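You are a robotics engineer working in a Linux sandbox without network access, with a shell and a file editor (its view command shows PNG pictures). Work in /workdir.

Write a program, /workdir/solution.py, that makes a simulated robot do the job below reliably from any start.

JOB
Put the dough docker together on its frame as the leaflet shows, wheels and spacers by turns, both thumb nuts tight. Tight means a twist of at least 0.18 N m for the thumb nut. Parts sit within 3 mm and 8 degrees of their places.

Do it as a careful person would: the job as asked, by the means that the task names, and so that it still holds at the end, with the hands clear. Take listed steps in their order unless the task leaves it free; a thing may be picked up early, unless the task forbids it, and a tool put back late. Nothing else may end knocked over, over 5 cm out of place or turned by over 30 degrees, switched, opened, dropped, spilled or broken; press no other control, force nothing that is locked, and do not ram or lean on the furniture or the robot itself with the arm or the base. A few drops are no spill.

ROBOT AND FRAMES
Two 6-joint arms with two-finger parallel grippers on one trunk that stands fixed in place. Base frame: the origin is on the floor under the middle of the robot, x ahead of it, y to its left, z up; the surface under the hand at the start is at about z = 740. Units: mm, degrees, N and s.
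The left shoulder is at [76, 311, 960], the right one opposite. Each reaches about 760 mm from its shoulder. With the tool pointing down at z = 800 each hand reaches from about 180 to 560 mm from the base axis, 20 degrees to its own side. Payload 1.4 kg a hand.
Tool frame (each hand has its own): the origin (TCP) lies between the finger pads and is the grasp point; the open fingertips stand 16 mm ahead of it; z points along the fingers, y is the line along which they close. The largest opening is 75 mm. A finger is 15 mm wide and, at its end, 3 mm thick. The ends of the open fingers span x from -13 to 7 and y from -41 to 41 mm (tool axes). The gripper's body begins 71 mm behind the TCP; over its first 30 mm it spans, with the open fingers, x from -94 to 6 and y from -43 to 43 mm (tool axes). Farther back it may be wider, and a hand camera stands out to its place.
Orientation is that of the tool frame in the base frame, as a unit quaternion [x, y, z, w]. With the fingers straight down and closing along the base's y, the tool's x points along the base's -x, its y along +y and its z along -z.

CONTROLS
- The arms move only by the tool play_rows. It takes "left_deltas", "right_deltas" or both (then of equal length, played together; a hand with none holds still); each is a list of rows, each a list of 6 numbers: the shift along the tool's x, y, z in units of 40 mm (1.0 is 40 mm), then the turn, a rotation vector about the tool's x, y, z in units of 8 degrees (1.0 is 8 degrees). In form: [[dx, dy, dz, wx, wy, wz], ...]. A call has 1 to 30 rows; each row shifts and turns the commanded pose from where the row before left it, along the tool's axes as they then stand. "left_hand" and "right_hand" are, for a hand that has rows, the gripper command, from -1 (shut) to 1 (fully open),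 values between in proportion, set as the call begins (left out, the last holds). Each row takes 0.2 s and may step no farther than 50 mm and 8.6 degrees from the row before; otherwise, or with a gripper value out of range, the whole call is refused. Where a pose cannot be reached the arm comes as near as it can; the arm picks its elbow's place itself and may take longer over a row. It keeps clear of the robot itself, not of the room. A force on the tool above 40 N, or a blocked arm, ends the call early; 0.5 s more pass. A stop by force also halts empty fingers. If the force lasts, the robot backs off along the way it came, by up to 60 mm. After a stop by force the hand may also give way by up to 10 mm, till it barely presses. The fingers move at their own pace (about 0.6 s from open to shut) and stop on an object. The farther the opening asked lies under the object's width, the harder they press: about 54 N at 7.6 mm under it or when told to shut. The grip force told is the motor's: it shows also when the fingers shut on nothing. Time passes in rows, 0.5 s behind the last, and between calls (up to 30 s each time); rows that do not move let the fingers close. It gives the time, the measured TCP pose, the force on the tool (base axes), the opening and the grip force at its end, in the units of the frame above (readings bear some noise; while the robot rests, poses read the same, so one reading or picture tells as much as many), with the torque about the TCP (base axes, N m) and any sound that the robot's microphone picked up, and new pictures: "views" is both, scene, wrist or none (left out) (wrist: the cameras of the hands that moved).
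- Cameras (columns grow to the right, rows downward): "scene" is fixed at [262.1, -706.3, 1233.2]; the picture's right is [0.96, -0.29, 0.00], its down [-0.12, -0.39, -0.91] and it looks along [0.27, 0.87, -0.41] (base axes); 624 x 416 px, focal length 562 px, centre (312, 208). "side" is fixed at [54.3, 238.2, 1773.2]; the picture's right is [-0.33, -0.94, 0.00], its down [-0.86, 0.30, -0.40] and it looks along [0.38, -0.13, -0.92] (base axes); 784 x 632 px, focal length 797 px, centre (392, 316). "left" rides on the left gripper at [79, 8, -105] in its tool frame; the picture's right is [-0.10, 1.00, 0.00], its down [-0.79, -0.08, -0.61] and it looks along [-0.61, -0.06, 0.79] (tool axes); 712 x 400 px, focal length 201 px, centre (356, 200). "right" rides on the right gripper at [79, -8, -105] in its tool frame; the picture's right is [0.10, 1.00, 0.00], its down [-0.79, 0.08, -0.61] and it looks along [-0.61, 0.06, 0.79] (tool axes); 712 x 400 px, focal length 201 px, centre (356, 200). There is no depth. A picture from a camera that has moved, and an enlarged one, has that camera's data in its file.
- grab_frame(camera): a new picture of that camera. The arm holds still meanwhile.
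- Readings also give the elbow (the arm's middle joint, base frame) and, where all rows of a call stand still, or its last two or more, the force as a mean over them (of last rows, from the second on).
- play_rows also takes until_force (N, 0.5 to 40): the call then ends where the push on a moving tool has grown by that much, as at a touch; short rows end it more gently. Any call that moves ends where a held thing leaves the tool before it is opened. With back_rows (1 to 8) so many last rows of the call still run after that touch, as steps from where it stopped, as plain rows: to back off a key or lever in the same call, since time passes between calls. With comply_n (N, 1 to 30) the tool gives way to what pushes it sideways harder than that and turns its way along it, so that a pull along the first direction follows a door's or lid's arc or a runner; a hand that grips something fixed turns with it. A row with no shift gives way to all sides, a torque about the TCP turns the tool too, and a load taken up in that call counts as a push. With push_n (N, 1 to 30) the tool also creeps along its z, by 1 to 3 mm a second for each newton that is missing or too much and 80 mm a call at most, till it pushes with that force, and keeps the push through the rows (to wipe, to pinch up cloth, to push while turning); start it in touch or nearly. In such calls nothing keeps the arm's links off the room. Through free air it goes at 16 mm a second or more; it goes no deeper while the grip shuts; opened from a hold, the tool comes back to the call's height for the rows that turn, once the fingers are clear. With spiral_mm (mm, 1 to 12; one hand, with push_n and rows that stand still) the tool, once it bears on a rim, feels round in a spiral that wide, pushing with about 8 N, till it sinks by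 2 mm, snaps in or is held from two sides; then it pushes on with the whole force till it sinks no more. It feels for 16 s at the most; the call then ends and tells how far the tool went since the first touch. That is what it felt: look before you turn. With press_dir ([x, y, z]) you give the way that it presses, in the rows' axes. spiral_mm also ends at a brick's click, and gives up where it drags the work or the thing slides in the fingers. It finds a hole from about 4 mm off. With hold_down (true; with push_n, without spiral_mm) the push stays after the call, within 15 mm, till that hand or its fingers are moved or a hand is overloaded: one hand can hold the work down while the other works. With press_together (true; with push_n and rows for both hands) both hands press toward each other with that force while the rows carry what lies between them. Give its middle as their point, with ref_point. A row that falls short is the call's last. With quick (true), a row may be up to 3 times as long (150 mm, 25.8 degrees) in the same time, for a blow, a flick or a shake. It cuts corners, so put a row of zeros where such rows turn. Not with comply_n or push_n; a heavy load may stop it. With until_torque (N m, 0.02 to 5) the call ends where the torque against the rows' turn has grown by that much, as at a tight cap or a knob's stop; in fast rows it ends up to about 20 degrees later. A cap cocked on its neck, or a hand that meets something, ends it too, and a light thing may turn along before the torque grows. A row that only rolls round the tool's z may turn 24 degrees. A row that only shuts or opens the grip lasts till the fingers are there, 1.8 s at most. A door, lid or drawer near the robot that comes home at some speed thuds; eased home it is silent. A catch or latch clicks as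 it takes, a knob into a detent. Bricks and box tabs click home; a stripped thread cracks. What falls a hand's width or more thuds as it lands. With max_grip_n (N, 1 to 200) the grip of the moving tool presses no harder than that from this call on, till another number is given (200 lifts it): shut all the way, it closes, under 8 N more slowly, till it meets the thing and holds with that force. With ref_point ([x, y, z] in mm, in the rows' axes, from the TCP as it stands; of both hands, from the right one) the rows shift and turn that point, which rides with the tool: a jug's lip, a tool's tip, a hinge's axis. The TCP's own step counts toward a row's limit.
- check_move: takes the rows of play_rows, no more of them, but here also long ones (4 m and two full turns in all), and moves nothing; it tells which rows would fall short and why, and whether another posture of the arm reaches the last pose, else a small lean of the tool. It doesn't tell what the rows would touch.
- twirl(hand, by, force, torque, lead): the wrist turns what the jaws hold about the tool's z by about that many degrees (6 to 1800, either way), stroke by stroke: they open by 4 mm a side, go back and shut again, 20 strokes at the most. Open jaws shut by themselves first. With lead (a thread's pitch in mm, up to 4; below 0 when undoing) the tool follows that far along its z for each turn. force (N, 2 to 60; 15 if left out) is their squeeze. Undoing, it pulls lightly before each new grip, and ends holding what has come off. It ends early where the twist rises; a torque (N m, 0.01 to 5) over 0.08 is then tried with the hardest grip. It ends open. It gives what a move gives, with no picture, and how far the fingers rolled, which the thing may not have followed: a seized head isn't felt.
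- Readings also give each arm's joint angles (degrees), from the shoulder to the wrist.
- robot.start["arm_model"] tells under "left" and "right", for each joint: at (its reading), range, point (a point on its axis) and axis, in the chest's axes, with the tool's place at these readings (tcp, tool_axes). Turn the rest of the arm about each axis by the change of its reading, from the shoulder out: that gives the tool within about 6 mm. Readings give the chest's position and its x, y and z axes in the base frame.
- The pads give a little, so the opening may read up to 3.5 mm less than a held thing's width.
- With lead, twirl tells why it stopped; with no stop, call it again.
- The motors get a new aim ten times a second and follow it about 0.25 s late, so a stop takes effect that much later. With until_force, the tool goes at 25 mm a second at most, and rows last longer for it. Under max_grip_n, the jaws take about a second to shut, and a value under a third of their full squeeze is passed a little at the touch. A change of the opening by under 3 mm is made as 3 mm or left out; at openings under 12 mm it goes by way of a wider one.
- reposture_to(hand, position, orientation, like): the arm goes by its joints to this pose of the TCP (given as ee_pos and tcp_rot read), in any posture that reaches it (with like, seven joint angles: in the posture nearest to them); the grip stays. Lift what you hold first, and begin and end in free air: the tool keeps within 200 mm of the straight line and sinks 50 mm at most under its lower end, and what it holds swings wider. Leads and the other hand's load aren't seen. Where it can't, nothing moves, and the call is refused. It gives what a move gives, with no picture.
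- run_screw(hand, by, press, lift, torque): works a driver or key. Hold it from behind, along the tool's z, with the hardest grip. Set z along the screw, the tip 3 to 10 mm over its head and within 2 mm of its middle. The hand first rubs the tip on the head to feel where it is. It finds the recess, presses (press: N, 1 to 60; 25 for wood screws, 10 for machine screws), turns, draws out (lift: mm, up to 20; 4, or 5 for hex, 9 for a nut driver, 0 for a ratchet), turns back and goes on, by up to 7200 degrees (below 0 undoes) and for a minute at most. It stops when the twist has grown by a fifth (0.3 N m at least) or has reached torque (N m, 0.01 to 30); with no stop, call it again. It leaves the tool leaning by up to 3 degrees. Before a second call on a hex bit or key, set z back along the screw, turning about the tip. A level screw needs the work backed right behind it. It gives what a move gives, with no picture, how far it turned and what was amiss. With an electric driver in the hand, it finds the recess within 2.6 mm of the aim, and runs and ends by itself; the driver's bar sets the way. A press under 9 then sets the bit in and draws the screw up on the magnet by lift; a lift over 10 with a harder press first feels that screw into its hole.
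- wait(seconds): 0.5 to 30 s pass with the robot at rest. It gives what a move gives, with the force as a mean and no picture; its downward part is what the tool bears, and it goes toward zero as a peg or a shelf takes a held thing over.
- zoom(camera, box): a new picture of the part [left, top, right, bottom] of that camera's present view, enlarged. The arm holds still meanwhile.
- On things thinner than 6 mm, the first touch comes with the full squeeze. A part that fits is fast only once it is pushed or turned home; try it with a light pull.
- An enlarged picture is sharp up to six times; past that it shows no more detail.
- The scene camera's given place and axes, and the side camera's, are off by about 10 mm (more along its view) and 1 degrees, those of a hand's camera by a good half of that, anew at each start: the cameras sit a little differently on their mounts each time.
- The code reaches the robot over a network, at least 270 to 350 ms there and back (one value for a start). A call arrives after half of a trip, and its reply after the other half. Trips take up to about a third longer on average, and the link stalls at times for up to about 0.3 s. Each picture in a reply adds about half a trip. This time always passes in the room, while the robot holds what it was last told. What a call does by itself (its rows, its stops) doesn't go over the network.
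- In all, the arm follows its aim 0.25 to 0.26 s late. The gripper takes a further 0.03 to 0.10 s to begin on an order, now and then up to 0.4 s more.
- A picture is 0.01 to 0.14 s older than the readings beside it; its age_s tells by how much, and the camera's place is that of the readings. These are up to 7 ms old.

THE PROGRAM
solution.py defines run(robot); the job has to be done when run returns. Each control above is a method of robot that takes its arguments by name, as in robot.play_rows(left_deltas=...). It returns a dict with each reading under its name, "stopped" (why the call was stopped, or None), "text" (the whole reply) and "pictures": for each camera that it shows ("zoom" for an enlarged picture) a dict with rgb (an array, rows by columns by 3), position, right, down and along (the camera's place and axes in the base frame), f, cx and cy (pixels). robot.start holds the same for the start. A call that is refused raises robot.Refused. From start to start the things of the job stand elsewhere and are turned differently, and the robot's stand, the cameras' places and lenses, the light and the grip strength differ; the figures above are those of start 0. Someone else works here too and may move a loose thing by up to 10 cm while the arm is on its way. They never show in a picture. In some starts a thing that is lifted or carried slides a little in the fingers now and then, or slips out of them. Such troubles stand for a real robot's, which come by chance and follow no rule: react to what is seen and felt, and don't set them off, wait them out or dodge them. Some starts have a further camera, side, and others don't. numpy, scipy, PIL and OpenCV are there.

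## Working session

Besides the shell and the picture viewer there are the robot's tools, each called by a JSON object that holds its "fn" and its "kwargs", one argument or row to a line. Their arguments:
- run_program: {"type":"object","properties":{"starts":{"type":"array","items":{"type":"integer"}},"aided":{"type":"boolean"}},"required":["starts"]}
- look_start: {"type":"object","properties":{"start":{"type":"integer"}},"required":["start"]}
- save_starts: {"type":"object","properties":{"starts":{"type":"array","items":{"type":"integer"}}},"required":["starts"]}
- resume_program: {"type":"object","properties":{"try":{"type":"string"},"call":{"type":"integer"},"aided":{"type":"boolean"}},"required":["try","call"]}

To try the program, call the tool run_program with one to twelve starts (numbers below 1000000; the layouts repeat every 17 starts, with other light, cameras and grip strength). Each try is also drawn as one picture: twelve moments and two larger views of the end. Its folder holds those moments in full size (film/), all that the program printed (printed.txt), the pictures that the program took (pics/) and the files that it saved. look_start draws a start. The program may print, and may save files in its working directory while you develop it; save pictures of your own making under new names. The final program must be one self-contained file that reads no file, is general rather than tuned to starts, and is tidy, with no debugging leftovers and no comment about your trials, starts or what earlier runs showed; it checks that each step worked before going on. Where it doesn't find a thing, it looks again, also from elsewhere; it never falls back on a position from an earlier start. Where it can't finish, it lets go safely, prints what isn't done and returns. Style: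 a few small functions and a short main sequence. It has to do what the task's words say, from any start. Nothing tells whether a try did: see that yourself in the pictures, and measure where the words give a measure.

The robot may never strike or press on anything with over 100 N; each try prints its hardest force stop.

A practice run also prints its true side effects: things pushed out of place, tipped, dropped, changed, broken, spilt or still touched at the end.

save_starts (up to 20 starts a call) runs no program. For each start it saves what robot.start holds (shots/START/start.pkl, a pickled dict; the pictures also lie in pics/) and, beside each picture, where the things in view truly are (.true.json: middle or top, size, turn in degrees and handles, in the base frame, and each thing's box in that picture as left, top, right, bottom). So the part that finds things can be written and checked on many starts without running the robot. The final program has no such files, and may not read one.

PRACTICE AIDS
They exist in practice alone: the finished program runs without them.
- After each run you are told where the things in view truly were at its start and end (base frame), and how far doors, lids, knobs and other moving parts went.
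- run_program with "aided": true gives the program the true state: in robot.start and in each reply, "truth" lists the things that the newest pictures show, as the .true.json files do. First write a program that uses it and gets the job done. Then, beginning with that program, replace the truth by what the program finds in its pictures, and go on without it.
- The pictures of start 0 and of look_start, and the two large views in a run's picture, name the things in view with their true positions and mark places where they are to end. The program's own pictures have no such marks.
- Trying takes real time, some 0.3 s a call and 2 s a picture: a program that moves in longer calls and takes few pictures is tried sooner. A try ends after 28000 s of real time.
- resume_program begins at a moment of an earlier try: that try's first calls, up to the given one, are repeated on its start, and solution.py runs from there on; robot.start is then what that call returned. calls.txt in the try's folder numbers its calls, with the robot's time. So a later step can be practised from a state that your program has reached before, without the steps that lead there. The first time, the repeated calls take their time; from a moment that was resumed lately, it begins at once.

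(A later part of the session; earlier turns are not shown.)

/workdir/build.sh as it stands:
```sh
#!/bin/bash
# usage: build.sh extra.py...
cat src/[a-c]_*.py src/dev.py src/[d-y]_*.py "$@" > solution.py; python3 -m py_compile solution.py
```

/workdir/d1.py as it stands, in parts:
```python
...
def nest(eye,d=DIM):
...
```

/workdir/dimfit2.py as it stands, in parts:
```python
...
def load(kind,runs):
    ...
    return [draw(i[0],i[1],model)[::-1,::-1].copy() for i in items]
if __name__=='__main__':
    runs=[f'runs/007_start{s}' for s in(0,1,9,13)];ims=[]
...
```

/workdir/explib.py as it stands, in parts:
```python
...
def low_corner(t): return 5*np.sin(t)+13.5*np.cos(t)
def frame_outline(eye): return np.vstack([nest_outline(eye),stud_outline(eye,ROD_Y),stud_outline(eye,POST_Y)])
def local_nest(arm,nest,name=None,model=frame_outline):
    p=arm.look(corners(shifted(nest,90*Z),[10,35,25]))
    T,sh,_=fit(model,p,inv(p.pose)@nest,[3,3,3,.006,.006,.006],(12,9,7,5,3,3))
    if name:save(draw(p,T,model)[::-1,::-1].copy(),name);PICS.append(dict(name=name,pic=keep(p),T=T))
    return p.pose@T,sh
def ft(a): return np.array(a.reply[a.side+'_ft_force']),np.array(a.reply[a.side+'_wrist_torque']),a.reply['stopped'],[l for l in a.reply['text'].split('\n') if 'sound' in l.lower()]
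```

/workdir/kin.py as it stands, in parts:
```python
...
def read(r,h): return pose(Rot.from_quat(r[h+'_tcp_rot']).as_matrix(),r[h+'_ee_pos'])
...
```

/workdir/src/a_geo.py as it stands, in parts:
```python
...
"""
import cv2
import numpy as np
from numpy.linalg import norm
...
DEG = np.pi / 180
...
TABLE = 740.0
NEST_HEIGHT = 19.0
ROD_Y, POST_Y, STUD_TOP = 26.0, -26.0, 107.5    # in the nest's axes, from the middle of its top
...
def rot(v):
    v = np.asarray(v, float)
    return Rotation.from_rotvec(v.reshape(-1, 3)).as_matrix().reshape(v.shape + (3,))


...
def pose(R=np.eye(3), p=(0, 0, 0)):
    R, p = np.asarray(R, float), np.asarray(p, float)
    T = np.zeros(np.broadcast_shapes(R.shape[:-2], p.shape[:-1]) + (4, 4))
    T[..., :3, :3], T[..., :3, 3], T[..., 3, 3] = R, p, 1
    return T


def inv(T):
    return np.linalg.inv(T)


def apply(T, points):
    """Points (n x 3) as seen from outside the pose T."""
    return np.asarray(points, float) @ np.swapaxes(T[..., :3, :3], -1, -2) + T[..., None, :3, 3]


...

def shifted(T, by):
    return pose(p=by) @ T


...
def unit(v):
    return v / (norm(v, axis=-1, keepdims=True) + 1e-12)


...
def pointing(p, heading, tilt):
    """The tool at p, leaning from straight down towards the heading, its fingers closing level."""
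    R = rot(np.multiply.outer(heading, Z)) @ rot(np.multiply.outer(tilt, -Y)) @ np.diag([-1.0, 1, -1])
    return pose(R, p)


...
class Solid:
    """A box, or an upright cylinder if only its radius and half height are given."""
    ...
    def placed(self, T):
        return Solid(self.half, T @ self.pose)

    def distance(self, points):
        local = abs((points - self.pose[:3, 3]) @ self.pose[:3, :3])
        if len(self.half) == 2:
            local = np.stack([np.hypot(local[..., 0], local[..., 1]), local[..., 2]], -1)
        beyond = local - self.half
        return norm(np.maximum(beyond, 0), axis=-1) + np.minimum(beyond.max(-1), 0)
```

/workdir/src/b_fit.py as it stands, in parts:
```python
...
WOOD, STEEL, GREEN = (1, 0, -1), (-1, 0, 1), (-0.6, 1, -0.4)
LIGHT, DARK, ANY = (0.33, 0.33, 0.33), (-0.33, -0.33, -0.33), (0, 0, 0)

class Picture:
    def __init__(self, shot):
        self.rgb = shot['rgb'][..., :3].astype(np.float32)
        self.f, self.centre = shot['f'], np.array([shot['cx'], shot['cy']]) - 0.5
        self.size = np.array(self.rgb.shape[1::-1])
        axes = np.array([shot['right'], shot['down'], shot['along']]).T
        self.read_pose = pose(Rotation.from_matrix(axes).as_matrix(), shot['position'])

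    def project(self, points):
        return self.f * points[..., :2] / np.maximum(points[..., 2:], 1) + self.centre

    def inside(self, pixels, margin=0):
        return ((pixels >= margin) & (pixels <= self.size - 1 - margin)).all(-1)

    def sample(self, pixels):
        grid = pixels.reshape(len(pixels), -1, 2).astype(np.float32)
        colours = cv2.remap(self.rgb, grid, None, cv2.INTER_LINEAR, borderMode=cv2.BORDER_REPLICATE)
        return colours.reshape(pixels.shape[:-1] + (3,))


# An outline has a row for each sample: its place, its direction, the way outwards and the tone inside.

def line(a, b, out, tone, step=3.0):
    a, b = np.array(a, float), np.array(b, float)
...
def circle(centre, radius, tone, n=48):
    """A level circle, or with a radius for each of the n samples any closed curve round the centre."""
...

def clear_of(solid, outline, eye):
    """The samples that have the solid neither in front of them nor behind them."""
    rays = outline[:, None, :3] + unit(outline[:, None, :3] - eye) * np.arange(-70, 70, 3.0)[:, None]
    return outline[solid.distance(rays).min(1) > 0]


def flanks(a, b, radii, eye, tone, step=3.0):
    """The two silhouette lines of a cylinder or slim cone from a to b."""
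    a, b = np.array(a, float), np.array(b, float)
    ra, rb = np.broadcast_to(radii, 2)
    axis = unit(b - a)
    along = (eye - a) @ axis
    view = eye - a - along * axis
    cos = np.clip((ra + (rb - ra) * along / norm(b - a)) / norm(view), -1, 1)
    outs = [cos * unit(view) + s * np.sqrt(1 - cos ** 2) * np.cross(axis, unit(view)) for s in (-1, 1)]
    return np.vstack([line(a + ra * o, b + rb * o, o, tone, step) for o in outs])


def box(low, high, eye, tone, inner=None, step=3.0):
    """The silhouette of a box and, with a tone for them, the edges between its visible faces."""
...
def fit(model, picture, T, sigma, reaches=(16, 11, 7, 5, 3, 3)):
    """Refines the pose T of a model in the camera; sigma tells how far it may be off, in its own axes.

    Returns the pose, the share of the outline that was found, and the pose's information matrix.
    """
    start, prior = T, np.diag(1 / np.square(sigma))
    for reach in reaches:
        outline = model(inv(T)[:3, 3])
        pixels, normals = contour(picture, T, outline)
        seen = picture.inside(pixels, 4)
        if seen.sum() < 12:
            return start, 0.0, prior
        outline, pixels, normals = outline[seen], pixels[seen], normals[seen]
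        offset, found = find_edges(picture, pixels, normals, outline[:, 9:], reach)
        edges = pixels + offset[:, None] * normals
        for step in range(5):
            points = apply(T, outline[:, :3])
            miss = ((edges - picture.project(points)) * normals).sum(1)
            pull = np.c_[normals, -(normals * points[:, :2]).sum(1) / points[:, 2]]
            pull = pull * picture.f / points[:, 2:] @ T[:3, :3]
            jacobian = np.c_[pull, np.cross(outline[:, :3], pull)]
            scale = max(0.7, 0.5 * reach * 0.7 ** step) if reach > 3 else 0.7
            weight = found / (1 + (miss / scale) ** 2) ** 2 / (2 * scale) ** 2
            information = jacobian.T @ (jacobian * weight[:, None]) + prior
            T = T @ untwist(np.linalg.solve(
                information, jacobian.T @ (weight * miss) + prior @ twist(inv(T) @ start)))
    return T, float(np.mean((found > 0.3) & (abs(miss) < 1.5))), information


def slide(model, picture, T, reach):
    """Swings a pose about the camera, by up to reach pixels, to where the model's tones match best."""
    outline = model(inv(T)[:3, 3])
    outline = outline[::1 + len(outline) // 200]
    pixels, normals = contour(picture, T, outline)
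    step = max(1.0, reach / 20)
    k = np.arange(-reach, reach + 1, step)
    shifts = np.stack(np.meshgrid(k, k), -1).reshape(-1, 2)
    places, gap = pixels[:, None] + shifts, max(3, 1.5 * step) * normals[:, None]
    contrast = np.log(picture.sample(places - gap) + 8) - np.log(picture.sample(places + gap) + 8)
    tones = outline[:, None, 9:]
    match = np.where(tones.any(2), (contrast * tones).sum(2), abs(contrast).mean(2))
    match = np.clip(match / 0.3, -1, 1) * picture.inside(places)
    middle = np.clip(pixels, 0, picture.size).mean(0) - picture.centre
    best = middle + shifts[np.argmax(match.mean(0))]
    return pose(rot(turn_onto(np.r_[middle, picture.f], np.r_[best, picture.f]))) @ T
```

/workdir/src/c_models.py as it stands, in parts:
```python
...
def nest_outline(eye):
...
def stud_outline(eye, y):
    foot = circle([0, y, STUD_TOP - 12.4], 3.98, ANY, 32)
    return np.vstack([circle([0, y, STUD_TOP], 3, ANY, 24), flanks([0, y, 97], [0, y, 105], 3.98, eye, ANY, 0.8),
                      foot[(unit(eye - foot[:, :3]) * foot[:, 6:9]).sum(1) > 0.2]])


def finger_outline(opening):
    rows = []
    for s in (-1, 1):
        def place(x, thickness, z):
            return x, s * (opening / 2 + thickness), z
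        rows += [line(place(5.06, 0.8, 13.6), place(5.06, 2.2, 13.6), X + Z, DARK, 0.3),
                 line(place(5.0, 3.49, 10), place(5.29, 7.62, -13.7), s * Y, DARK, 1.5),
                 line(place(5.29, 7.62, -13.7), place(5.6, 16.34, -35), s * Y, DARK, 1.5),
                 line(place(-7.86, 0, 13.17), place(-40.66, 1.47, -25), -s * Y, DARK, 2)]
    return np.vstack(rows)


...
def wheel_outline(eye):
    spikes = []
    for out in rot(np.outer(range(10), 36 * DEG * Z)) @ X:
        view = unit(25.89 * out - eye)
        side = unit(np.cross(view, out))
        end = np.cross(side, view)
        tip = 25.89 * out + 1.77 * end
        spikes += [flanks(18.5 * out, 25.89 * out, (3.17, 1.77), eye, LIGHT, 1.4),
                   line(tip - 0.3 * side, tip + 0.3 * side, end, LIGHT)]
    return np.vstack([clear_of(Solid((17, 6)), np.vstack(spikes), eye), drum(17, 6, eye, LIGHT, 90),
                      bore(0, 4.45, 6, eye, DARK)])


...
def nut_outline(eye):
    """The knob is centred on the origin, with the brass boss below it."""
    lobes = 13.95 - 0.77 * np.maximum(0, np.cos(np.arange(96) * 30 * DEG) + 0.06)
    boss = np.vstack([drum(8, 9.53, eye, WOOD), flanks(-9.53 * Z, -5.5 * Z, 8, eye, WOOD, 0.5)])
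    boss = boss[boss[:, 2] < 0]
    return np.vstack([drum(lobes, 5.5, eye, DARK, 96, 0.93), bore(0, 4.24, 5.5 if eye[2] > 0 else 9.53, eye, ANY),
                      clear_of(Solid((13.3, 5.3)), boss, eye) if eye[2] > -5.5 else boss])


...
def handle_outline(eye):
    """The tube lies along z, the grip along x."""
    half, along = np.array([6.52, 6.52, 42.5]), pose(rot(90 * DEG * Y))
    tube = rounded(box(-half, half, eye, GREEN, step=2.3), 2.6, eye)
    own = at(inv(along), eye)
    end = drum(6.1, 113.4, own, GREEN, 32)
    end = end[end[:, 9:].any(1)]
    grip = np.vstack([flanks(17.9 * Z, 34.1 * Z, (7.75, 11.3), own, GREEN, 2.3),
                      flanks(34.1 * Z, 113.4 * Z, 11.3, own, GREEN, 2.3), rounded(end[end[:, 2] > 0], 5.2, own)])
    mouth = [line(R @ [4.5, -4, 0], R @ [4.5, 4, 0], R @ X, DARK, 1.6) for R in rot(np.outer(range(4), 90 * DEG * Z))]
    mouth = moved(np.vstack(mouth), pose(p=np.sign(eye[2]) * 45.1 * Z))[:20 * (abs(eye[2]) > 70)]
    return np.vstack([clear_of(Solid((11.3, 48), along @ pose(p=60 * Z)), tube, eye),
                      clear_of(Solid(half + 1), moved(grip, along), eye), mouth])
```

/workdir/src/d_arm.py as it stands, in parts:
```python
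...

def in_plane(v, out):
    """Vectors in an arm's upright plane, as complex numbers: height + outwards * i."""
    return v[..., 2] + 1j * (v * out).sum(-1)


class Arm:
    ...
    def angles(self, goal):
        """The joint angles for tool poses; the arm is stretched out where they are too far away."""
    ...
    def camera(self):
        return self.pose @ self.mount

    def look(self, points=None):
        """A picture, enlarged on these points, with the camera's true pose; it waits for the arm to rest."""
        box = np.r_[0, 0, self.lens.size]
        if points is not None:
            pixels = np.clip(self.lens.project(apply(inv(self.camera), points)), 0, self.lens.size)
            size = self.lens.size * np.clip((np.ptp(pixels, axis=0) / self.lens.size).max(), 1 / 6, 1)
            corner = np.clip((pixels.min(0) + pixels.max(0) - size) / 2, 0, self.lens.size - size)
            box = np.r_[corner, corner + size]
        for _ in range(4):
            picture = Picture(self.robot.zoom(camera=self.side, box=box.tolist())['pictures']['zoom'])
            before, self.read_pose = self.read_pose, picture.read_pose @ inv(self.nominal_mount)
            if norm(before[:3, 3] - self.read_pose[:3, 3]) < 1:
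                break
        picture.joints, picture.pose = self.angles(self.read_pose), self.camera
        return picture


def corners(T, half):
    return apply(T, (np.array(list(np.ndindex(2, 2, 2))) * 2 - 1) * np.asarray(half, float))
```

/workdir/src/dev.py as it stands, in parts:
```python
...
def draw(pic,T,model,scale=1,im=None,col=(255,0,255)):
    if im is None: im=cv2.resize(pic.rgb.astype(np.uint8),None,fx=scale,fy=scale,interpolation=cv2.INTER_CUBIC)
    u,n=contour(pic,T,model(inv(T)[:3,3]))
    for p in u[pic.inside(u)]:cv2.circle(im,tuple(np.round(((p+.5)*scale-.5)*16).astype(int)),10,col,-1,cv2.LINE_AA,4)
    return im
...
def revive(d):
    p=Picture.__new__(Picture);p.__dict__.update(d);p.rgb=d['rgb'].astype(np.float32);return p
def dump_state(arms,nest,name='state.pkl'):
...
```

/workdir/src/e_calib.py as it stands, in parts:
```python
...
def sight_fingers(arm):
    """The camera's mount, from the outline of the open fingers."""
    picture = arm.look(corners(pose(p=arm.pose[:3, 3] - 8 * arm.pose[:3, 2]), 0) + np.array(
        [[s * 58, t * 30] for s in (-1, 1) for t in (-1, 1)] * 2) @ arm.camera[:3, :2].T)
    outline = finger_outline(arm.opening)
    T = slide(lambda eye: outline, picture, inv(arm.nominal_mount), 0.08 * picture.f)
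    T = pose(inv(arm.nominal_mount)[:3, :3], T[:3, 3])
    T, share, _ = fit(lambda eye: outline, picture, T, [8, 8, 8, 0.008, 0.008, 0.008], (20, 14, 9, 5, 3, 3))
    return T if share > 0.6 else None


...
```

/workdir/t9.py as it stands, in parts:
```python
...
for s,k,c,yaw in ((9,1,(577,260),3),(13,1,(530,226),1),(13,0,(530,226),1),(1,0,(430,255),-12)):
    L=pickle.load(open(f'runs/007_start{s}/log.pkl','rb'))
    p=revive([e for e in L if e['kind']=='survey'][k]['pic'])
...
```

View /workdir/a.png

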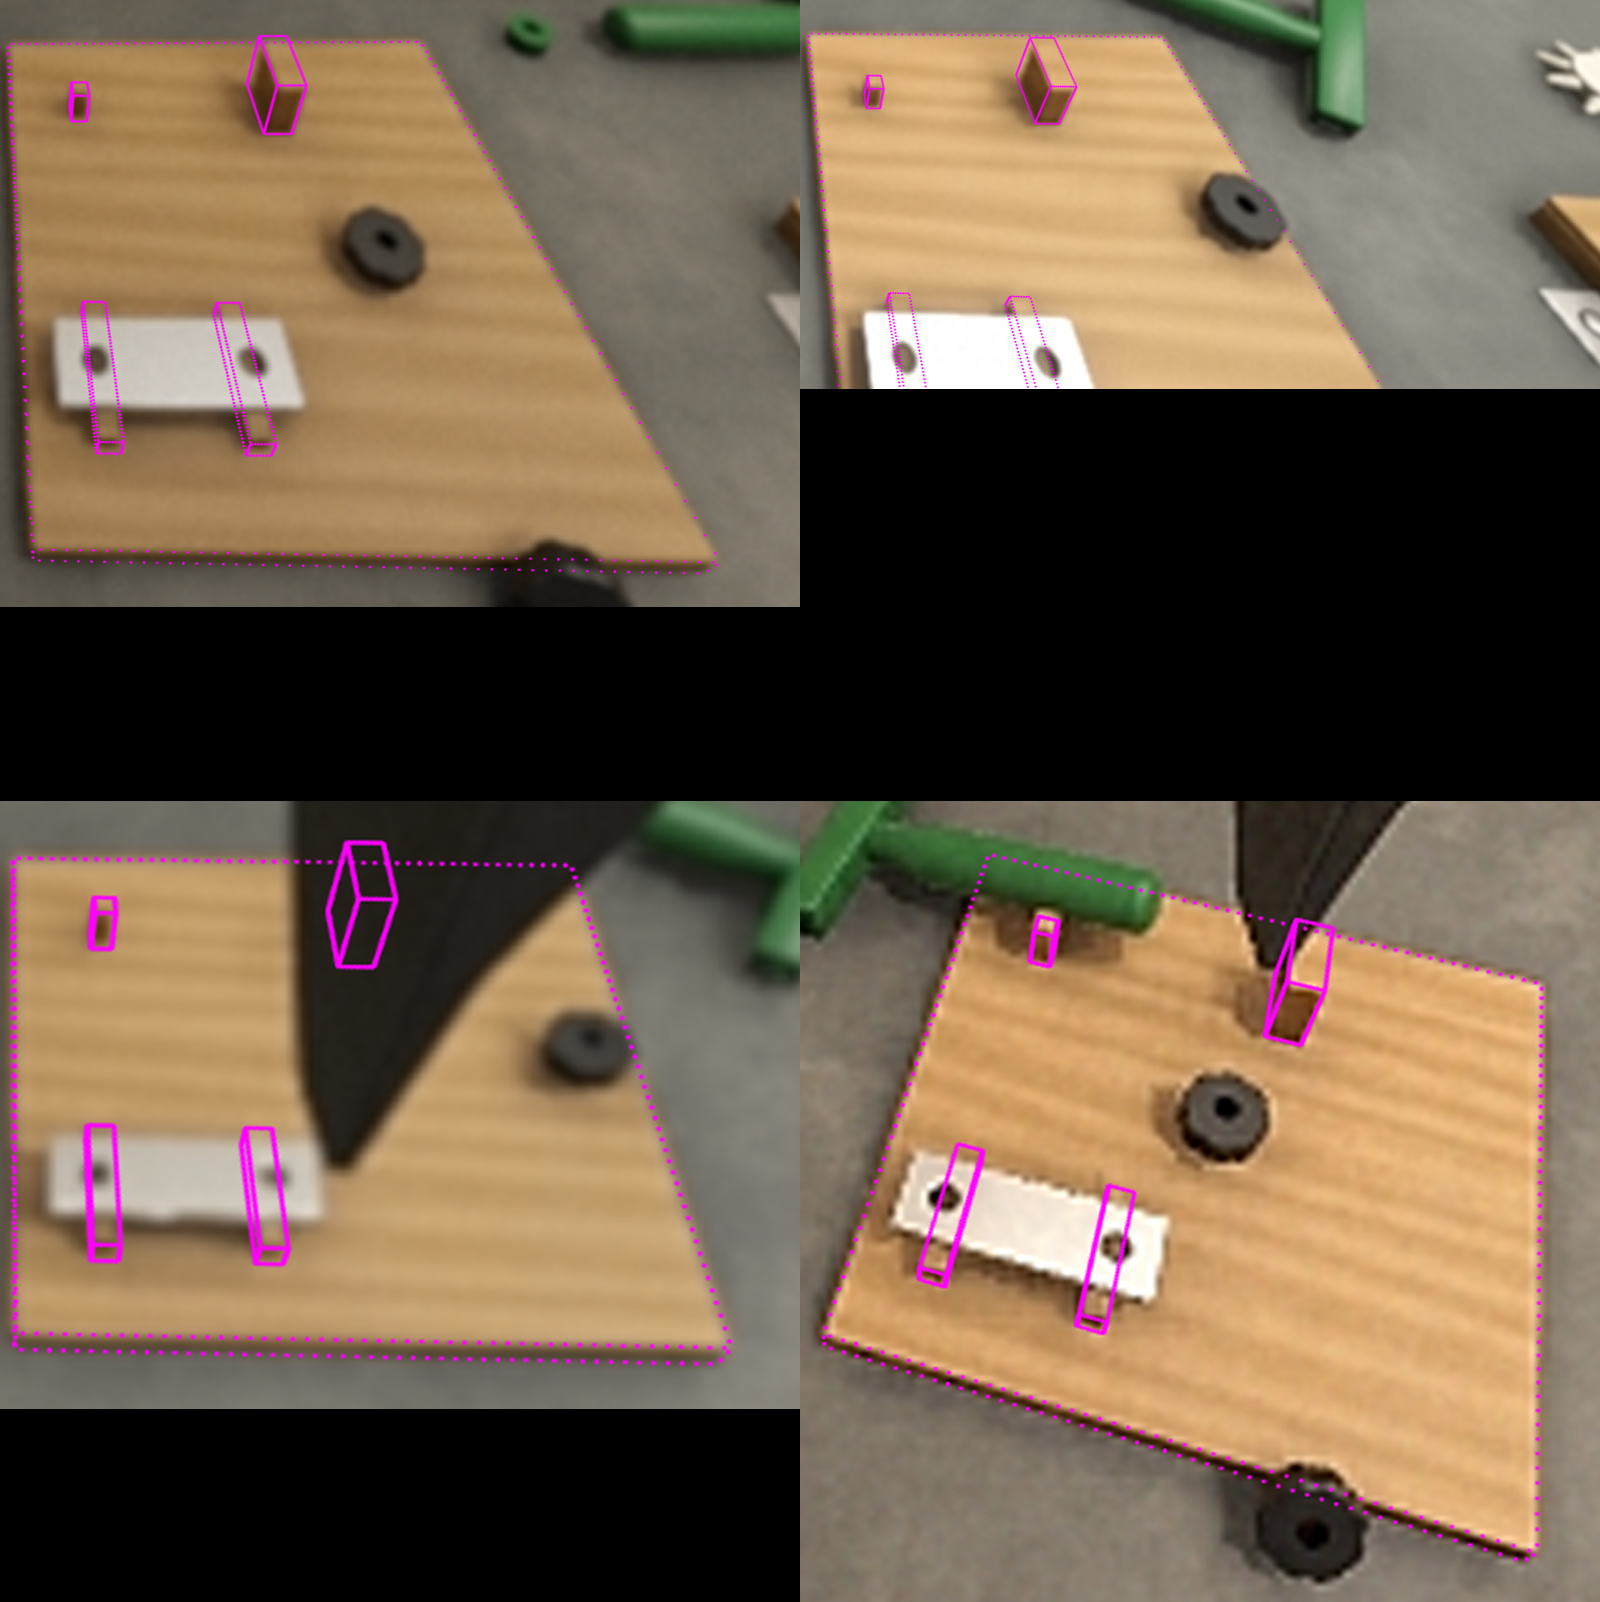

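```bash
cd /workdir
python3 - <<'EOF'
s=open('src/b_fit.py').read()
a=s.index('class Picture');b=s.index('    def sample(')
s=s[:a]+'''class Picture:
    def __init__(self, shot):
        self.rgb = shot['rgb'][..., :3].astype(np.float32)
        self.f, self.centre = shot['f'], np.array([shot['cx'], shot['cy']]) - 0.5
        self.size = np.array(self.rgb.shape[1::-1])
        self.free = np.pad(np.ones(self.size[::-1] - 8, np.uint8), 4)
        axes = np.array([shot['right'], shot['down'], shot['along']]).T
        self.read_pose = pose(Rotation.from_matrix(axes).as_matrix(), shot['position'])

    def project(self, points):
        return self.f * points[..., :2] / np.maximum(points[..., 2:], 1) + self.centre

    def hide(self, points):
        """Leaves out what is covered by a block with these corners."""
        hull = cv2.convexHull(self.project(points).round().astype(np.int32))
        cv2.fillConvexPoly(self.free, hull, 0)
        cv2.polylines(self.free, [hull], True, 0, int(3 + self.f / 100))

    def shows(self, pixels):
        pixels = np.clip(pixels, 0, self.size - 1).astype(int)
        return self.free[pixels[..., 1], pixels[..., 0]] > 0

'''+s[b:]
s=s.replace("picture.inside(pixels, 4)","picture.shows(pixels)").replace("picture.inside(places)","picture.shows(places)")
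a=s.index('def clear_of(');b=s.index('def flanks(')
s=s[:a]+'''def clear_of(solids, outline, eye, behind=70):
    """The samples that have no solid in front of them, nor within this distance behind them."""
    rays = outline[:, None, :3] + unit(outline[:, None, :3] - eye) * np.arange(-90, behind + 1, 3.0)[:, None]
    return outline[clearance(solids, rays) > 0]


'''+s[b:]
open('src/b_fit.py','w').write(s)
s=open('src/c_models.py').read()
s=s.replace("clear_of(Solid((17, 6)),","clear_of([Solid((17, 6))],").replace("clear_of(Solid((13.3, 5.3)),","clear_of([Solid((13.3, 5.3))],")
s=s.replace("clear_of(Solid((11.3, 48), along @ pose(p=60 * Z)),","clear_of([Solid((11.3, 48), along @ pose(p=60 * Z))],").replace("clear_of(Solid(half + 1),","clear_of([Solid(half + 1)],")
s=s.replace('''def finger_outline(''','''def frame_outline(eye):
    return np.vstack([nest_outline(eye), stud_outline(eye, ROD_Y), stud_outline(eye, POST_Y)])


def board_outline(eye):
    return box([-94, -99, -9], [94, 99, 0], eye, WOOD, ANY, 4)


def finger_outline(''')
open('src/c_models.py','w').write(s)
s=open('src/a_geo.py').read()
s=s.replace('''        return norm(np.maximum(beyond, 0), axis=-1) + np.minimum(beyond.max(-1), 0)
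''','''        return norm(np.maximum(beyond, 0), axis=-1) + np.minimum(beyond.max(-1), 0)


def block(middle, half):
    return Solid(half, pose(p=middle))


def clearance(solids, clouds, margins=0):
    """For each cloud of points, how far it stays from the solids, less its points' margins."""
    least = np.full(clouds.shape[:-2], np.inf)
    for solid in solids:
        least = np.minimum(least, (solid.distance(clouds) - margins).min(-1))
    return least
''').replace("import cv2\n","from dataclasses import dataclass\n\nimport cv2\n")
s=s.replace('''def shifted(T, by):''','''def corners(T, half):
    return apply(T, (np.array(list(np.ndindex(2, 2, 2))) * 2 - 1) * np.asarray(half, float))


def spins(n, axis=Z):
    return pose(rot(np.outer(np.arange(n) * 2 * np.pi / n, axis)))


def shifted(T, by):''')
open('src/a_geo.py','w').write(s)
s=open('src/d_arm.py').read()
s=s[:s.index('def corners(')].rstrip()+'\n\n\n'
s=s.replace('''def in_plane(''','''# Sections of a finger from its tip to its root: place along z, far edge, thickness.
FINGER = [(13.5, -8, 3.2), (-14, -31, 7.6), (-25, -41, 12), (-35, -54, 16.4), (-65, -94, 30)]


def hand_blocks(opening):
    """The fingers and the gripper's body in the tool's axes, as blocks of eight corners."""
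    blocks = [corners(pose(p=[-44, 0, -86]), [50, 43, 17]), corners(pose(p=[-44, 0, -150]), [30, 30, 47])]
    for s in (-1, 1):
        cuts = [[(x, s * (opening / 2 + y), z) for x in (far, 5.3) for y in (0, thick)] for z, far, thick in FINGER]
        blocks += [a + b for a, b in zip(cuts, cuts[1:])]
    return np.array(blocks)


def in_plane(''')
s=s.replace('''    def look(self, points=None):
        """A picture, enlarged on these points, with the camera's true pose; it waits for the arm to rest."""''','''    def look(self, points=None, with_hand=False):
        """A picture, enlarged on these points, with the camera's true pose; it waits for the arm to rest."""''')
s=s.replace('''        picture.joints, picture.pose = self.angles(self.read_pose), self.camera
''','''        picture.joints, picture.pose = self.angles(self.read_pose), self.camera
        for piece in [] if with_hand else hand_blocks(self.opening):
            picture.hide(apply(inv(self.mount), piece))
''')
open('src/d_arm.py','w').write(s)
s=open('src/e_calib.py').read()
s=s.replace("""* 2) @ arm.camera[:3, :2].T)""","""* 2) @ arm.camera[:3, :2].T, with_hand=True)""")
open('src/e_calib.py','w').write(s)
s=open('src/dev.py').read()
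s=s.replace("u[pic.inside(u)]","u[pic.shows(u)]").replace("p.rgb=d['rgb'].astype(np.float32);return p","p.rgb=d['rgb'].astype(np.float32);p.__dict__.setdefault('free',np.pad(np.ones(p.size[::-1]-8,np.uint8),4));return p")
open('src/dev.py','w').write(s)
EOF
cat > src/f_kinds.py <<'EOF'
# ---------------------------------------------------------------- the kinds of things

PAD = np.array([-1.5, 0, 7])        # the middle of the fingers' pads, in the tool's axes
TILTS = (-28, -15, 0, 15, 25, 32, 38, 43, 47, 51)
ON_SIDE = pose(rot(90 * DEG * X))


@dataclass(eq=False)
class Kind:
    name: str
    count: int
    outline: object
    tone: tuple                 # by which it stands out from the bench
    blob: float                 # the radius of the patch that has this tone
    solids: list
    guesses: np.ndarray         # ways in which it may be found lying at the origin
    spins: np.ndarray = None    # turns about its own axes that leave it the same
    holds: np.ndarray = None    # poses of the tool in its own axes
    width: float = 0            # between the fingers
    mouth: float = 0            # the height of its hole's lower end

    def __post_init__(self):
        self.hull = np.vstack([hull_points(solid) for solid in self.solids])
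        self.radius = norm(self.hull, axis=1).max()


@dataclass(eq=False)
class Thing:
    kind: Kind
    pose: np.ndarray
    loose: bool = True

    @property
    def place(self):
        return self.pose[:3, 3]

    @property
    def solids(self):
        return [solid.placed(self.pose) for solid in self.kind.solids]


def hull_points(solid):
    if len(solid.half) == 3:
        return corners(solid.pose, solid.half)
    radius, half = solid.half
    return apply(solid.pose, np.vstack([circle(z * Z, radius, ANY, 12)[:, :3] for z in (-half, 0, half)]))


def pinches(place, headings, tilts):
    """Poses of the tool with a pad on either side of a place, the pads' lowest corners at its height."""
    heading, tilt = (a.ravel() * DEG for a in np.meshgrid(headings, tilts))
    pads = place + np.outer(6.5 * (abs(np.sin(tilt)) + np.cos(tilt)), Z)
    return pointing(pads, heading, tilt) @ pose(p=-PAD)


def lying(height, yaws, roll=0):
    """Poses at this height over the origin, rolled about x and then turned about z (degrees)."""
    return pose(rot(np.outer(yaws, DEG * Z)) @ rot(roll * DEG * X), height * Z)


ALL_ROUND = range(0, 360, 45)
NEST = Kind('frame', 1, nest_outline, WOOD, 55, guesses=lying(NEST_HEIGHT, (0, -12, 12)),
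            solids=[block(-10 * Z, (40, 71, 10)), block(-18 * Z, (12, 95, 3)),
                    block((0, ROD_Y, 54), (4, 54)), block((0, POST_Y, 54), (4, 4, 54))])
BOARD = Kind('board', 1, board_outline, WOOD, 100, guesses=lying(10, (0, -12, 12, -24, 24)),
             solids=[block(-5 * Z, (95, 100, 5)), block((58, -16, 16), (13, 6, 17)), block((55, 70, 9), (4, 4, 9)),
                     block((-50, 26, 4), (21, 4, 5)), block((-50, 74, 4), (21, 4, 5))])
WHEEL = Kind('wheel', 4, wheel_outline, LIGHT, 20, [Solid((17, 6)), Solid((27.5, 2.5))], lying(6, (0, 12, 24)),
             spins(10), pinches(0.5 * Z, (0, -7, 7), TILTS), width=34, mouth=-6)
SPACER = Kind('spacer', 3, spacer_outline, GREEN, 10, [Solid((9.5, 6))],
              np.vstack([lying(6, [0]), lying(9.5, range(0, 180, 30), 90)]),
              spins(36), pinches(-4.5 * Z, [0], TILTS), width=19, mouth=-6)
NUT = Kind('thumb nut', 2, nut_outline, DARK, 14, [Solid((14, 5.5)), block(-7.5 * Z, (8, 2))],
           np.vstack([lying(9.5, (0, 15, 30)), lying(14, ALL_ROUND, 45), lying(14, ALL_ROUND, 90),
                      lying(5.5, (0, 22), 180)]),
           spins(8), pinches(-6.5 * Z, (0, 15, 30), TILTS), width=28, mouth=-9.5)
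PLATE = Kind('side plate', 1, plate_outline, (-0.3, 0.3, 1), 16, [Solid((13, 39, 2.5))],
             lying(21.5, (0, -15, 15, -30, 30, -50, 50, -70, 70, 90)),
             spins(2), np.vstack([pinches(z * Z, [90], TILTS[2:]) for z in (-7, -2)]), width=26, mouth=-2.5)
HANDLE = Kind('handle', 1, handle_outline, GREEN, 22,
              [Solid((9.1, 9.1, 44.5)), Solid((11.3, 55), pose(rot(90 * DEG * Y), 64 * X))],
              lying(14, range(0, 360, 20), 90) @ pose(p=-35 * X), spins(2, X),
              inv(ON_SIDE) @ np.vstack([pinches((62, 0, -8.5), (0, 180), (0, 8, 16, -8, -16, -28, 25, 33, 40, 47)),
                                        pinches((0, -27, -7), (-90, 90), TILTS)]), width=22.6, mouth=-44.5)
PARTS = [HANDLE, WHEEL, SPACER, NUT, PLATE]


EOF
cat > src/g_see.py <<'EOF'
# ---------------------------------------------------------------- finding and measuring things

def patches(picture, kind, low, high):
    """Places on the table between two corners that stand out in the kind's tone, the clearest first."""
    step = 3.0
    grid = np.stack(np.meshgrid(*(np.arange(a, b, step) for a, b in zip(low, high)), [TABLE + 12]), -1)[:, :, 0]
    pixels = picture.project(apply(inv(picture.pose), grid))
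    seen, tone = picture.shows(pixels), np.log(picture.sample(pixels) + 8) @ kind.tone

    def mean(radius):
        total, weight = (ndimage.gaussian_filter(a * seen, radius / step) for a in (tone, 1.0))
        return total / (weight + 1e-6)

    score = (mean(0.45 * kind.blob) - mean(1.3 * kind.blob)) * seen
    peaks = (score == ndimage.maximum_filter(score, int(2.5 * kind.blob / step))) & (score > 0.08)
    return grid[peaks][np.argsort(-score[peaks])] * [1, 1, 0] + TABLE * Z, np.sort(score[peaks])[::-1]


EOF
./build.sh; cat > t10.py <<'EOF'
from solution import *
from v1 import grid
import json,glob
def true_things(s):
    seen={}
    for f in sorted(glob.glob(f'/workdir/shots/{s}/pics/*.true.json')):
        for t in json.load(open(f))['things']: seen[(t['name'],tuple(t.get('centre',t.get('top',[]))))]=t
    return list(seen.values())
if __name__=='__main__':
  for s in (0,1,9,13):
    st=pickle.load(open(f'runs/007_start{s}/state.pkl','rb'));tt=true_things(s);nest=st['nest'];ims=[]
    for e in [e for e in pickle.load(open(f'runs/007_start{s}/log.pkl','rb')) if e['kind']=='survey']:
        p=revive(e['pic'])
        for b in hand_blocks(75):p.hide(apply(inv(st['arms'][e['side']]['mount']),b))
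        ims.append((p.rgb*(.6+.4*p.free[...,None])+40*(1-p.free[...,None])).astype(np.uint8)[::-1,::-1])
        if len(ims) not in(1,2,3,5,7):continue
        out=[]
        for k in [NEST,BOARD]+PARTS:
            P,sc=patches(p,k,(230,nest[1,3]-300),(nest[0,3]+260,nest[1,3]+520))
            c=np.array([t['centre'] for t in tt if k.name in t['name']]).reshape(-1,3)
            out.append(k.name[:3]+' '+' '.join(('%d'%(x*100))+('*' if len(c) and norm((c-q)[:,:2],axis=1).min()<max(22,k.radius*.6) else '') for q,x in list(zip(P,sc))[:7]))
        print(s,len(ims),' | '.join(out))
    if s==13:grid(ims[:2],2,'a.png')
EOF
python3 t10.py
```

```text
0 1 fra 19 19 18* 16 | boa 26 14 | han 24* 19 19* 17 16 16 14 | whe 26 25* 23 23 22 22* 21 | spa 35* 33* 25* 21 19 19 17 | thu 81 58* 52 51 43 43 42 | sid 35 31 28 26* 25 24 23
0 2 fra 22 20 19* 13* | boa 23 13 | han 26* 22 20* 16 16 | whe 30 27 26* 25 25 24 24 | spa 41* 24 19 19 18 18 17 | thu 93* 80 56 55 54 54 46 | sid 46 35 34* 34 27 27 26
0 3 fra 35 15* 14* | boa 28 12 | han 23* 18* 15 14 | whe 26 25* 24 24* 24* 24 20 | spa 26 26 18 17 16 15 14 | thu 68 54 47 45 45 43* 39 | sid 36 30 27 27 26 22 22
0 5 fra 25 23* | boa 28 16 | han 27* 25 24* 23 10 10 | whe 30* 29* 29* 26 21 21 21 | spa 37* 28 27 21 20 19 16 | thu 70* 55 53 47 45 44 43 | sid 26 26 25 25 25 23 22
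0 7 fra 30 20* 20 19* 8 | boa 31 15 | han 26* 24 21 18 15 13* 11 | whe 32 30* 27* 25 23 21 20 | spa 39* 34* 27* 21 19 18 16 | thu 69* 53* 48 42 42 41 40 | sid 35 27 26 25 24 23 23
1 1 fra 25* 24 17 | boa 27* 18 | han 28* 27 26* 21 19 17 | whe 30* 29* 29* 29 28 28 25 | spa 31* 31* 31* 27 25 23 18 | thu 86* 70 64 57* 57 56 55 | sid 48* 33 31 31 30 30 28
1 2 fra 33 28* 8 | boa 25* 20 | han 27* 26* 20 13 9 | whe 30 29 29* 26 23 19 19 | spa 31* 27 27 24 21 20 20 | thu 72 57 56 52 52 44 39 | sid 35 30 28 28 23 22 21
1 3 fra 24 20* 17* | boa 15 9 | han 23 12 10 8 | whe 31* 31* 30 29* 28 28* 28 | spa 35* 23* 18* 15 8 | thu 58 47 43 40 39 36 32 | sid 38 37 37 33 32 31 31
1 5 fra 25 21* 20* | boa 31* 18 | han 25* 23* 22 22 22 19* | whe 36* 34* 30* 28* 21 20 19 | spa 39* 38* 32 26 20 15 | thu 63* 48 44 43 40 39 38 | sid 33 31 28 27 22 19 18
1 7 fra 23 23 18* | boa 32* 13 | han 24* 23* 22* 16 8 | whe 37* 26* 21 20 19 18 18 | spa 32* 26 20 19 19 14 | thu 61* 60* 44 35 32 31 31 | sid 34 34 32 28 23 19 19*
9 1 fra 24 21* | boa 29* 16 | han 23* 18* 17 13 12 | whe 32* 32 32* 31 26 25 25 | spa 30* 19 19 16 16 16 14 | thu 70* 57 55 50 49 42 42 | sid 33 32 32 31 31* 26 26
9 2 fra 24 19* 15* 11 | boa 24* 15 | han 23* 22* 21* 20 20 19 17 | whe 31 29 27 27 27 23 19 | spa 37* 31* 31 25 21 19 18 | thu 73* 71 63 58* 58 56 54 | sid 46* 34 31 31 28 27 26
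9 3 fra 26 17 17* 16* | boa 32* 13 | han 24* 22 21* 17 10 | whe 33* 31* 31* 29* 25 24 22 | spa 32* 32* 24 23 16 14 14 | thu 65* 50 49 48 47 46 40 | sid 31 30 30 29 28 27 26
9 5 fra 26 22* 20 | boa 30* 16 | han 28* 21 21* 20 18 | whe 31* 30* 28* 21 20 19 19 | spa 30 30 29 23 22 16 15 | thu 70 68 57 49 49 48 43 | sid 30 29 26 24 22* 21 21
9 7 fra 25 23 23 19* 19* | boa 32* 14 | han 28* 23* 21 19 16 14 11 | whe 26* 26* 25* 23 21 21 18 | spa 33* 31* 27* 24 23 22 20 | thu 63 63 59* 57 57* 53 51 | sid 32 27 26 25 25 24 23
13 1 fra 25 22 22 | boa 27* 16 | han 19* 17* 16 15 15 12 | whe 33 32* 31 29 29 26 24 | spa 31 25* 23 17 17 17 15 | thu 54 53 53* 52 47 44 43 | sid 34* 34 33 31 30 29 26
13 2 fra 24 24 9 | boa 25* 15 | han 24* 21* 19 16 14 | whe 32 29 29 28 27 25 23 | spa 31* 26 24 20 19 19 17 | thu 67 62 59 55 54 54 50 | sid 37 37* 32 32 31 28 27
13 3 fra 28 17* 16* | boa 34* 13 | han 29* 21* 11 10 9 9 | whe 33* 32* 32* 31* 27 24 23 | spa 25 25 24 18* 17 17 16 | thu 57* 55 51 49 44 44 43 | sid 32 31 31 29 29 28 28
13 5 fra 23 22* 21 20 | boa 29* 17 | han 29 25* 25* 22 13 | whe 33* 31* 30* 25 23 21 21 | spa 40* 30 24 23 21 21* 20 | thu 61 57* 56 46 40 40 39 | sid 41 31 29 28 25 24 21
13 7 fra 26 24 23 18* 16* | boa 33* 12 | han 26* 24* 23* 22 14 14 12 | whe 33* 30* 27 22 20 19 19 | spa 32* 26* 25 20 20* 20 19 | thu 67 65 63 60 57* 48 43 | sid 31 30 30 29 27 27 26
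```

View /workdir/a.png

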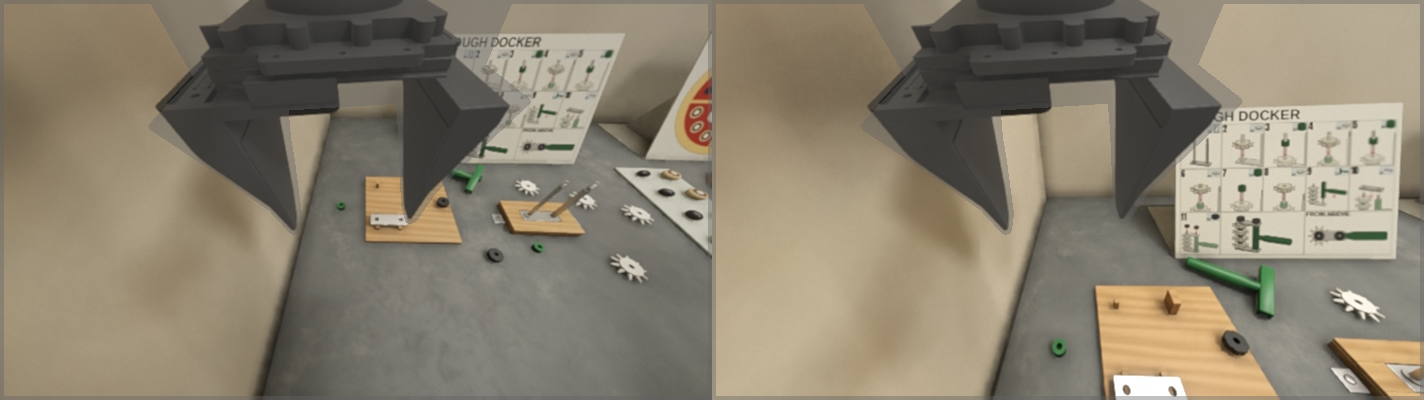

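```bash
cd /workdir && cat > t11.py <<'EOF'
from t10 import *
from collections import defaultdict
C=defaultdict(list)
def feat(l): return np.stack([l@LIGHT,l@WOOD,l@GREEN],-1)
for s in (0,1,9,13):
    st=pickle.load(open(f'runs/007_start{s}/state.pkl','rb'));tt=true_things(s);nest=st['nest']
    for e in [e for e in pickle.load(open(f'runs/007_start{s}/log.pkl','rb')) if e['kind']=='survey']:
        p=revive(e['pic'])
        for b in hand_blocks(75):p.hide(apply(inv(st['arms'][e['side']]['mount']),b))
        g=np.stack(np.meshgrid(np.arange(260,nest[0,3]+180,3.),np.arange(nest[1,3]-280,nest[1,3]+480,3.),[752.]),-1)[:,:,0]
        u=p.project(apply(inv(p.pose),g));seen=p.shows(u);l=feat(np.log(p.sample(u)+8));med=np.median(l[seen],0);l=l-med
        C['median'].append(med);C['all20'].append(np.percentile(l[seen],10,axis=0))
        for t in tt:
            c=np.array(t['centre']);d=norm((g-c)[...,:2],axis=-1)
            for name,r,key,q in(('wheel',22,l[...,0],60),('spacer',14,l[...,2],88),('nut',17,-l[...,0],75),('handle',40,l[...,2],88),('side plate',18,-l[...,1],75),('board',70,l[...,1],30),('frame',50,l[...,1],60)):
                m=(d<r)
                if name in t['name'] and m.sum() and seen[m].all(): C[name].append(np.median(l[m][key[m]>=np.percentile(key[m],q)],0))
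        m=(abs(g[...,0]-nest[0,3]-170)<1e3)
for k,v in C.items(): v=np.array(v);print(k,len(v),np.median(v,0),v.min(0),v.max(0))
EOF
python3 t11.py
```

```text
median 32 [4.8  0.12 0.01] [ 4.57 -0.01 -0.  ] [5.06 0.25 0.02]
all20 32 [-0.22 -0.02 -0.01] [-0.34 -0.04 -0.01] [-0.09 -0.01 -0.01]
wheel 78 [ 0.58 -0.03 -0.01] [ 0.1  -0.13 -0.02] [0.82 0.03 0.02]
spacer 55 [-0.56 -0.1   0.46] [-1.65 -0.29  0.01] [-0.09  0.04  0.91]
handle 21 [-0.58 -0.12  0.57] [-0.82 -0.19  0.47] [-0.3  -0.05  0.61]
side plate 16 [ 0.22  0.05 -0.01] [ 0.05 -0.11 -0.02] [0.59 0.13 0.  ]
nut 37 [-0.98  0.11 -0.01] [-1.53 -0.03 -0.05] [0.18 0.71 0.06]
frame 24 [0.24 0.45 0.01] [ 0.17  0.39 -0.  ] [0.42 0.51 0.02]
board 6 [0.12 0.55 0.01] [0.   0.47 0.01] [0.16 0.59 0.02]
```

```bash
cd /workdir && python3 - <<'EOF'
s=open('src/f_kinds.py').read()
s=s.replace("    tone: tuple                 # by which it stands out from the bench\n    blob: float                 # the radius of the patch that has this tone\n","    colour: tuple               # how much lighter, browner and greener than the table it is\n    patch: float                # the radius of a patch of this colour\n")
s=s.replace("nest_outline, WOOD, 55","nest_outline, (0.2, 0.45, 0), 60").replace("board_outline, WOOD, 100","board_outline, (0.1, 0.5, 0), 100").replace("wheel_outline, LIGHT, 20","wheel_outline, (0.65, 0, 0), 20").replace("spacer_outline, GREEN, 10","spacer_outline, (-0.55, -0.1, 0.45), 10").replace("nut_outline, DARK, 14","nut_outline, (-1.1, 0, 0), 14").replace("(-0.3, 0.3, 1), 16","(0.35, 0, 0), 20").replace("handle_outline, GREEN, 22","handle_outline, (-0.55, -0.1, 0.5), 26")
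open('src/f_kinds.py','w').write(s)
EOF
cat > src/g_see.py <<'EOF'
# ---------------------------------------------------------------- finding and measuring things

def patches(picture, kind, low, high):
    """Places on the table between two corners that stand out in the kind's colour, the clearest first."""
    step = 3.0
    grid = np.stack(np.meshgrid(*(np.arange(a, b, step) for a, b in zip(low, high)), [TABLE + 12]), -1)[:, :, 0]
    pixels = picture.project(apply(inv(picture.pose), grid))
    seen, colours = picture.shows(pixels), np.log(picture.sample(pixels) + 8) @ np.transpose([LIGHT, WOOD, GREEN])
    table = np.median(colours[seen & (colours[..., 1] <= np.median(colours[seen, 1]))], 0)
    likeness = np.exp(-np.square((colours - table - kind.colour) / (0.55, 0.27, 0.25)).sum(-1))

    def mean(radius):
        total, weight = (ndimage.gaussian_filter(a * seen, radius / step) for a in (likeness, 1.0))
        return total / (weight + 0.05)

    score = (mean(0.55 * kind.patch) - mean(1.5 * kind.patch)) * seen
    peaks = (score == ndimage.maximum_filter(score, int(2.5 * kind.patch / step))) & (score > 0.1)
    return grid[peaks][np.argsort(-score[peaks])] * [1, 1, 0] + TABLE * Z, np.sort(score[peaks])[::-1]


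EOF
./build.sh; sed -i 's/(nest\[0,3\]+260,nest\[1,3\]+520)/(nest[0,3]+250,nest[1,3]+500)/; s/nest\[1,3\]-300/nest[1,3]-290/' t10.py; python3 t10.py
```

```text
0 1 fra 45 28* | boa 45 16 | han 31* 22 16 12 11 | whe 29* 28 27* 26 26 26 25 | spa 40 36* 36* 35 35 33 29 | thu 29* 24 19 14 13 13 | sid 37* 33 26 19 18 17 15
0 2 fra 40 26* | boa 39 17 | han 31 29* 17 13 | whe 38 29* 27 26 24 21 17 | spa 40 34 34 33* 33 25 23 | thu 31 25* 19 18 17 | sid 37* 26 20 20 19 18 17
0 3 fra 35 28* | boa 24 18 | han 33* 33 22 19* | whe 36 32* 31* 31* 24 23 20 | spa 42 38 36 36 31 31 20 | thu 26* 17 16 14 11 11 | sid 35 22 21 19 18 17 15
0 5 fra 39 35* | boa 43 20 | han 35* 26* 23 13 | whe 36* 34* 34* 23 21 19 19 | spa 44 44 35 33* 32 29 26 | thu 37* 19* 12 | sid 27* 20 19 18 18 15 15
0 7 fra 38 31* | boa 44 18 | han 39 21* 16 15 12 10 | whe 31* 26 26 25* 24 20 18 | spa 43* 42 37 36* 34* 33 29 | thu 35* 18* 12 10 | sid 35 23* 20 18 16 16 16
1 1 fra 42 30* | boa 41* 18 | han 34* 29* 14 | whe 40 34* 32* 31 28* 28 26 | spa 37 36 35 31* 30 20* 20* | thu 38* 33 17* | sid 38* 33 23 19 18 18 17
1 2 fra 38 33* | boa 29* 17 | han 32* 29* | whe 30* 21 20 20 17 15 14 | spa 38 36 33 28 24* 23 | thu 26 19 12 11 | sid 21 18 17 16 14 13 13
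1 3 fra 29* 26 | boa 20 10 | han 10 | whe 35* 35 34* 34* 32* 21 21 | spa 30* 14 | thu 19 | sid 34 18 17 16 16 15 14
1 5 fra 33 31* | boa 41* 21 | han 32* 28* 20* 14 12 12 | whe 39* 38* 35* 33* 26 20 17 | spa 37 36 34 33* 31* 28 | thu 28* 20 18 17 | sid 28 19 18 15 15 15 14
1 7 fra 31 26* | boa 37* 16 | han 31* 17* 10 | whe 40 34* 24 23 22 21 20 | spa 38 35 34* 29 28 13 | thu 38* 28* 18 11 | sid 31 24 19* 17 17 17 16
9 1 fra 41 31* | boa 44* 19 | han 33* 27 12 | whe 35* 34* 34* 34 32 29 29 | spa 39 35 34 29 24 24 23 | thu 41* 20 16 15 13 12 11 | sid 43* 35 29 27 20 19 19
9 2 fra 38 27* | boa 39* 19 | han 28* 26 15 12 11 | whe 40 26 25 25 22 19 17 | spa 42 42 41 39* 37 33 32 | thu 25* 23 22 19 18* 16 13 | sid 31 30* 25 25 24 23 21
9 3 fra 29* 28 26 | boa 38* 17 | han 31* 21* 15 11 11 | whe 37* 36* 35* 34 33* 23 16 | spa 40* 38* 35 30 26 24 24 | thu 36* 24 18 16 12 | sid 38 28 21 21 18 18 18
9 5 fra 31* 30 29 | boa 39* 17 | han 30* 28* 14 14 | whe 34* 34* 33* 22 21 17 16 | spa 43 40 37 29 23 21 13 | thu 39 26* 11 11 11 | sid 26 24 23 20* 19 17 17
9 7 fra 33 30 28* | boa 40* 15 | han 28* 18* 15 15 14 | whe 36 22 22 21 19 18 18 | spa 44* 42* 36 33* 28 22 21 | thu 41* 21* 13 11 | sid 36 24* 24 21 20 17 16
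13 1 fra 43 31* | boa 41* 19 | han 28 21* 11 | whe 39 37 35* 35 31 29 28 | spa 40 38 34* 34 33 31 29 | thu 34 26 23* 19 13 12 10 | sid 40* 34 25 22 22 21 20
13 2 fra 39 31* | boa 38* 12 | han 30 25* 17* 13 11 | whe 40 33 26 25 19 19 18 | spa 44 42 38 37* 34 29 26 | thu 34 25 17 16 16 15 11* | sid 26* 25 23 22 21 20 18
13 3 fra 36 28* | boa 43* 17 | han 31* 23* 19 | whe 38 38* 38* 37* 35* 26 20 | spa 35 30 29* 27 24 24 24 | thu 26 22* 21 16 15 | sid 34 21 19 19 19 18 17
13 5 fra 35 31* | boa 40* 19 | han 32* 27* 16 15 11 | whe 39* 35* 33* 27 21 18 17 | spa 39 37 36 30* 28 26 17 | thu 37* 29 22 | sid 29 23 21* 21 18 18 16
13 7 fra 31 23* | boa 39* 12 | han 30* 27* 17 17 12 | whe 41 24 23 22* 19 18 17 | spa 40* 36 33 30 26 26* 25 | thu 31* 26 15 14 | sid 28 26* 24 20 20 19 19
```

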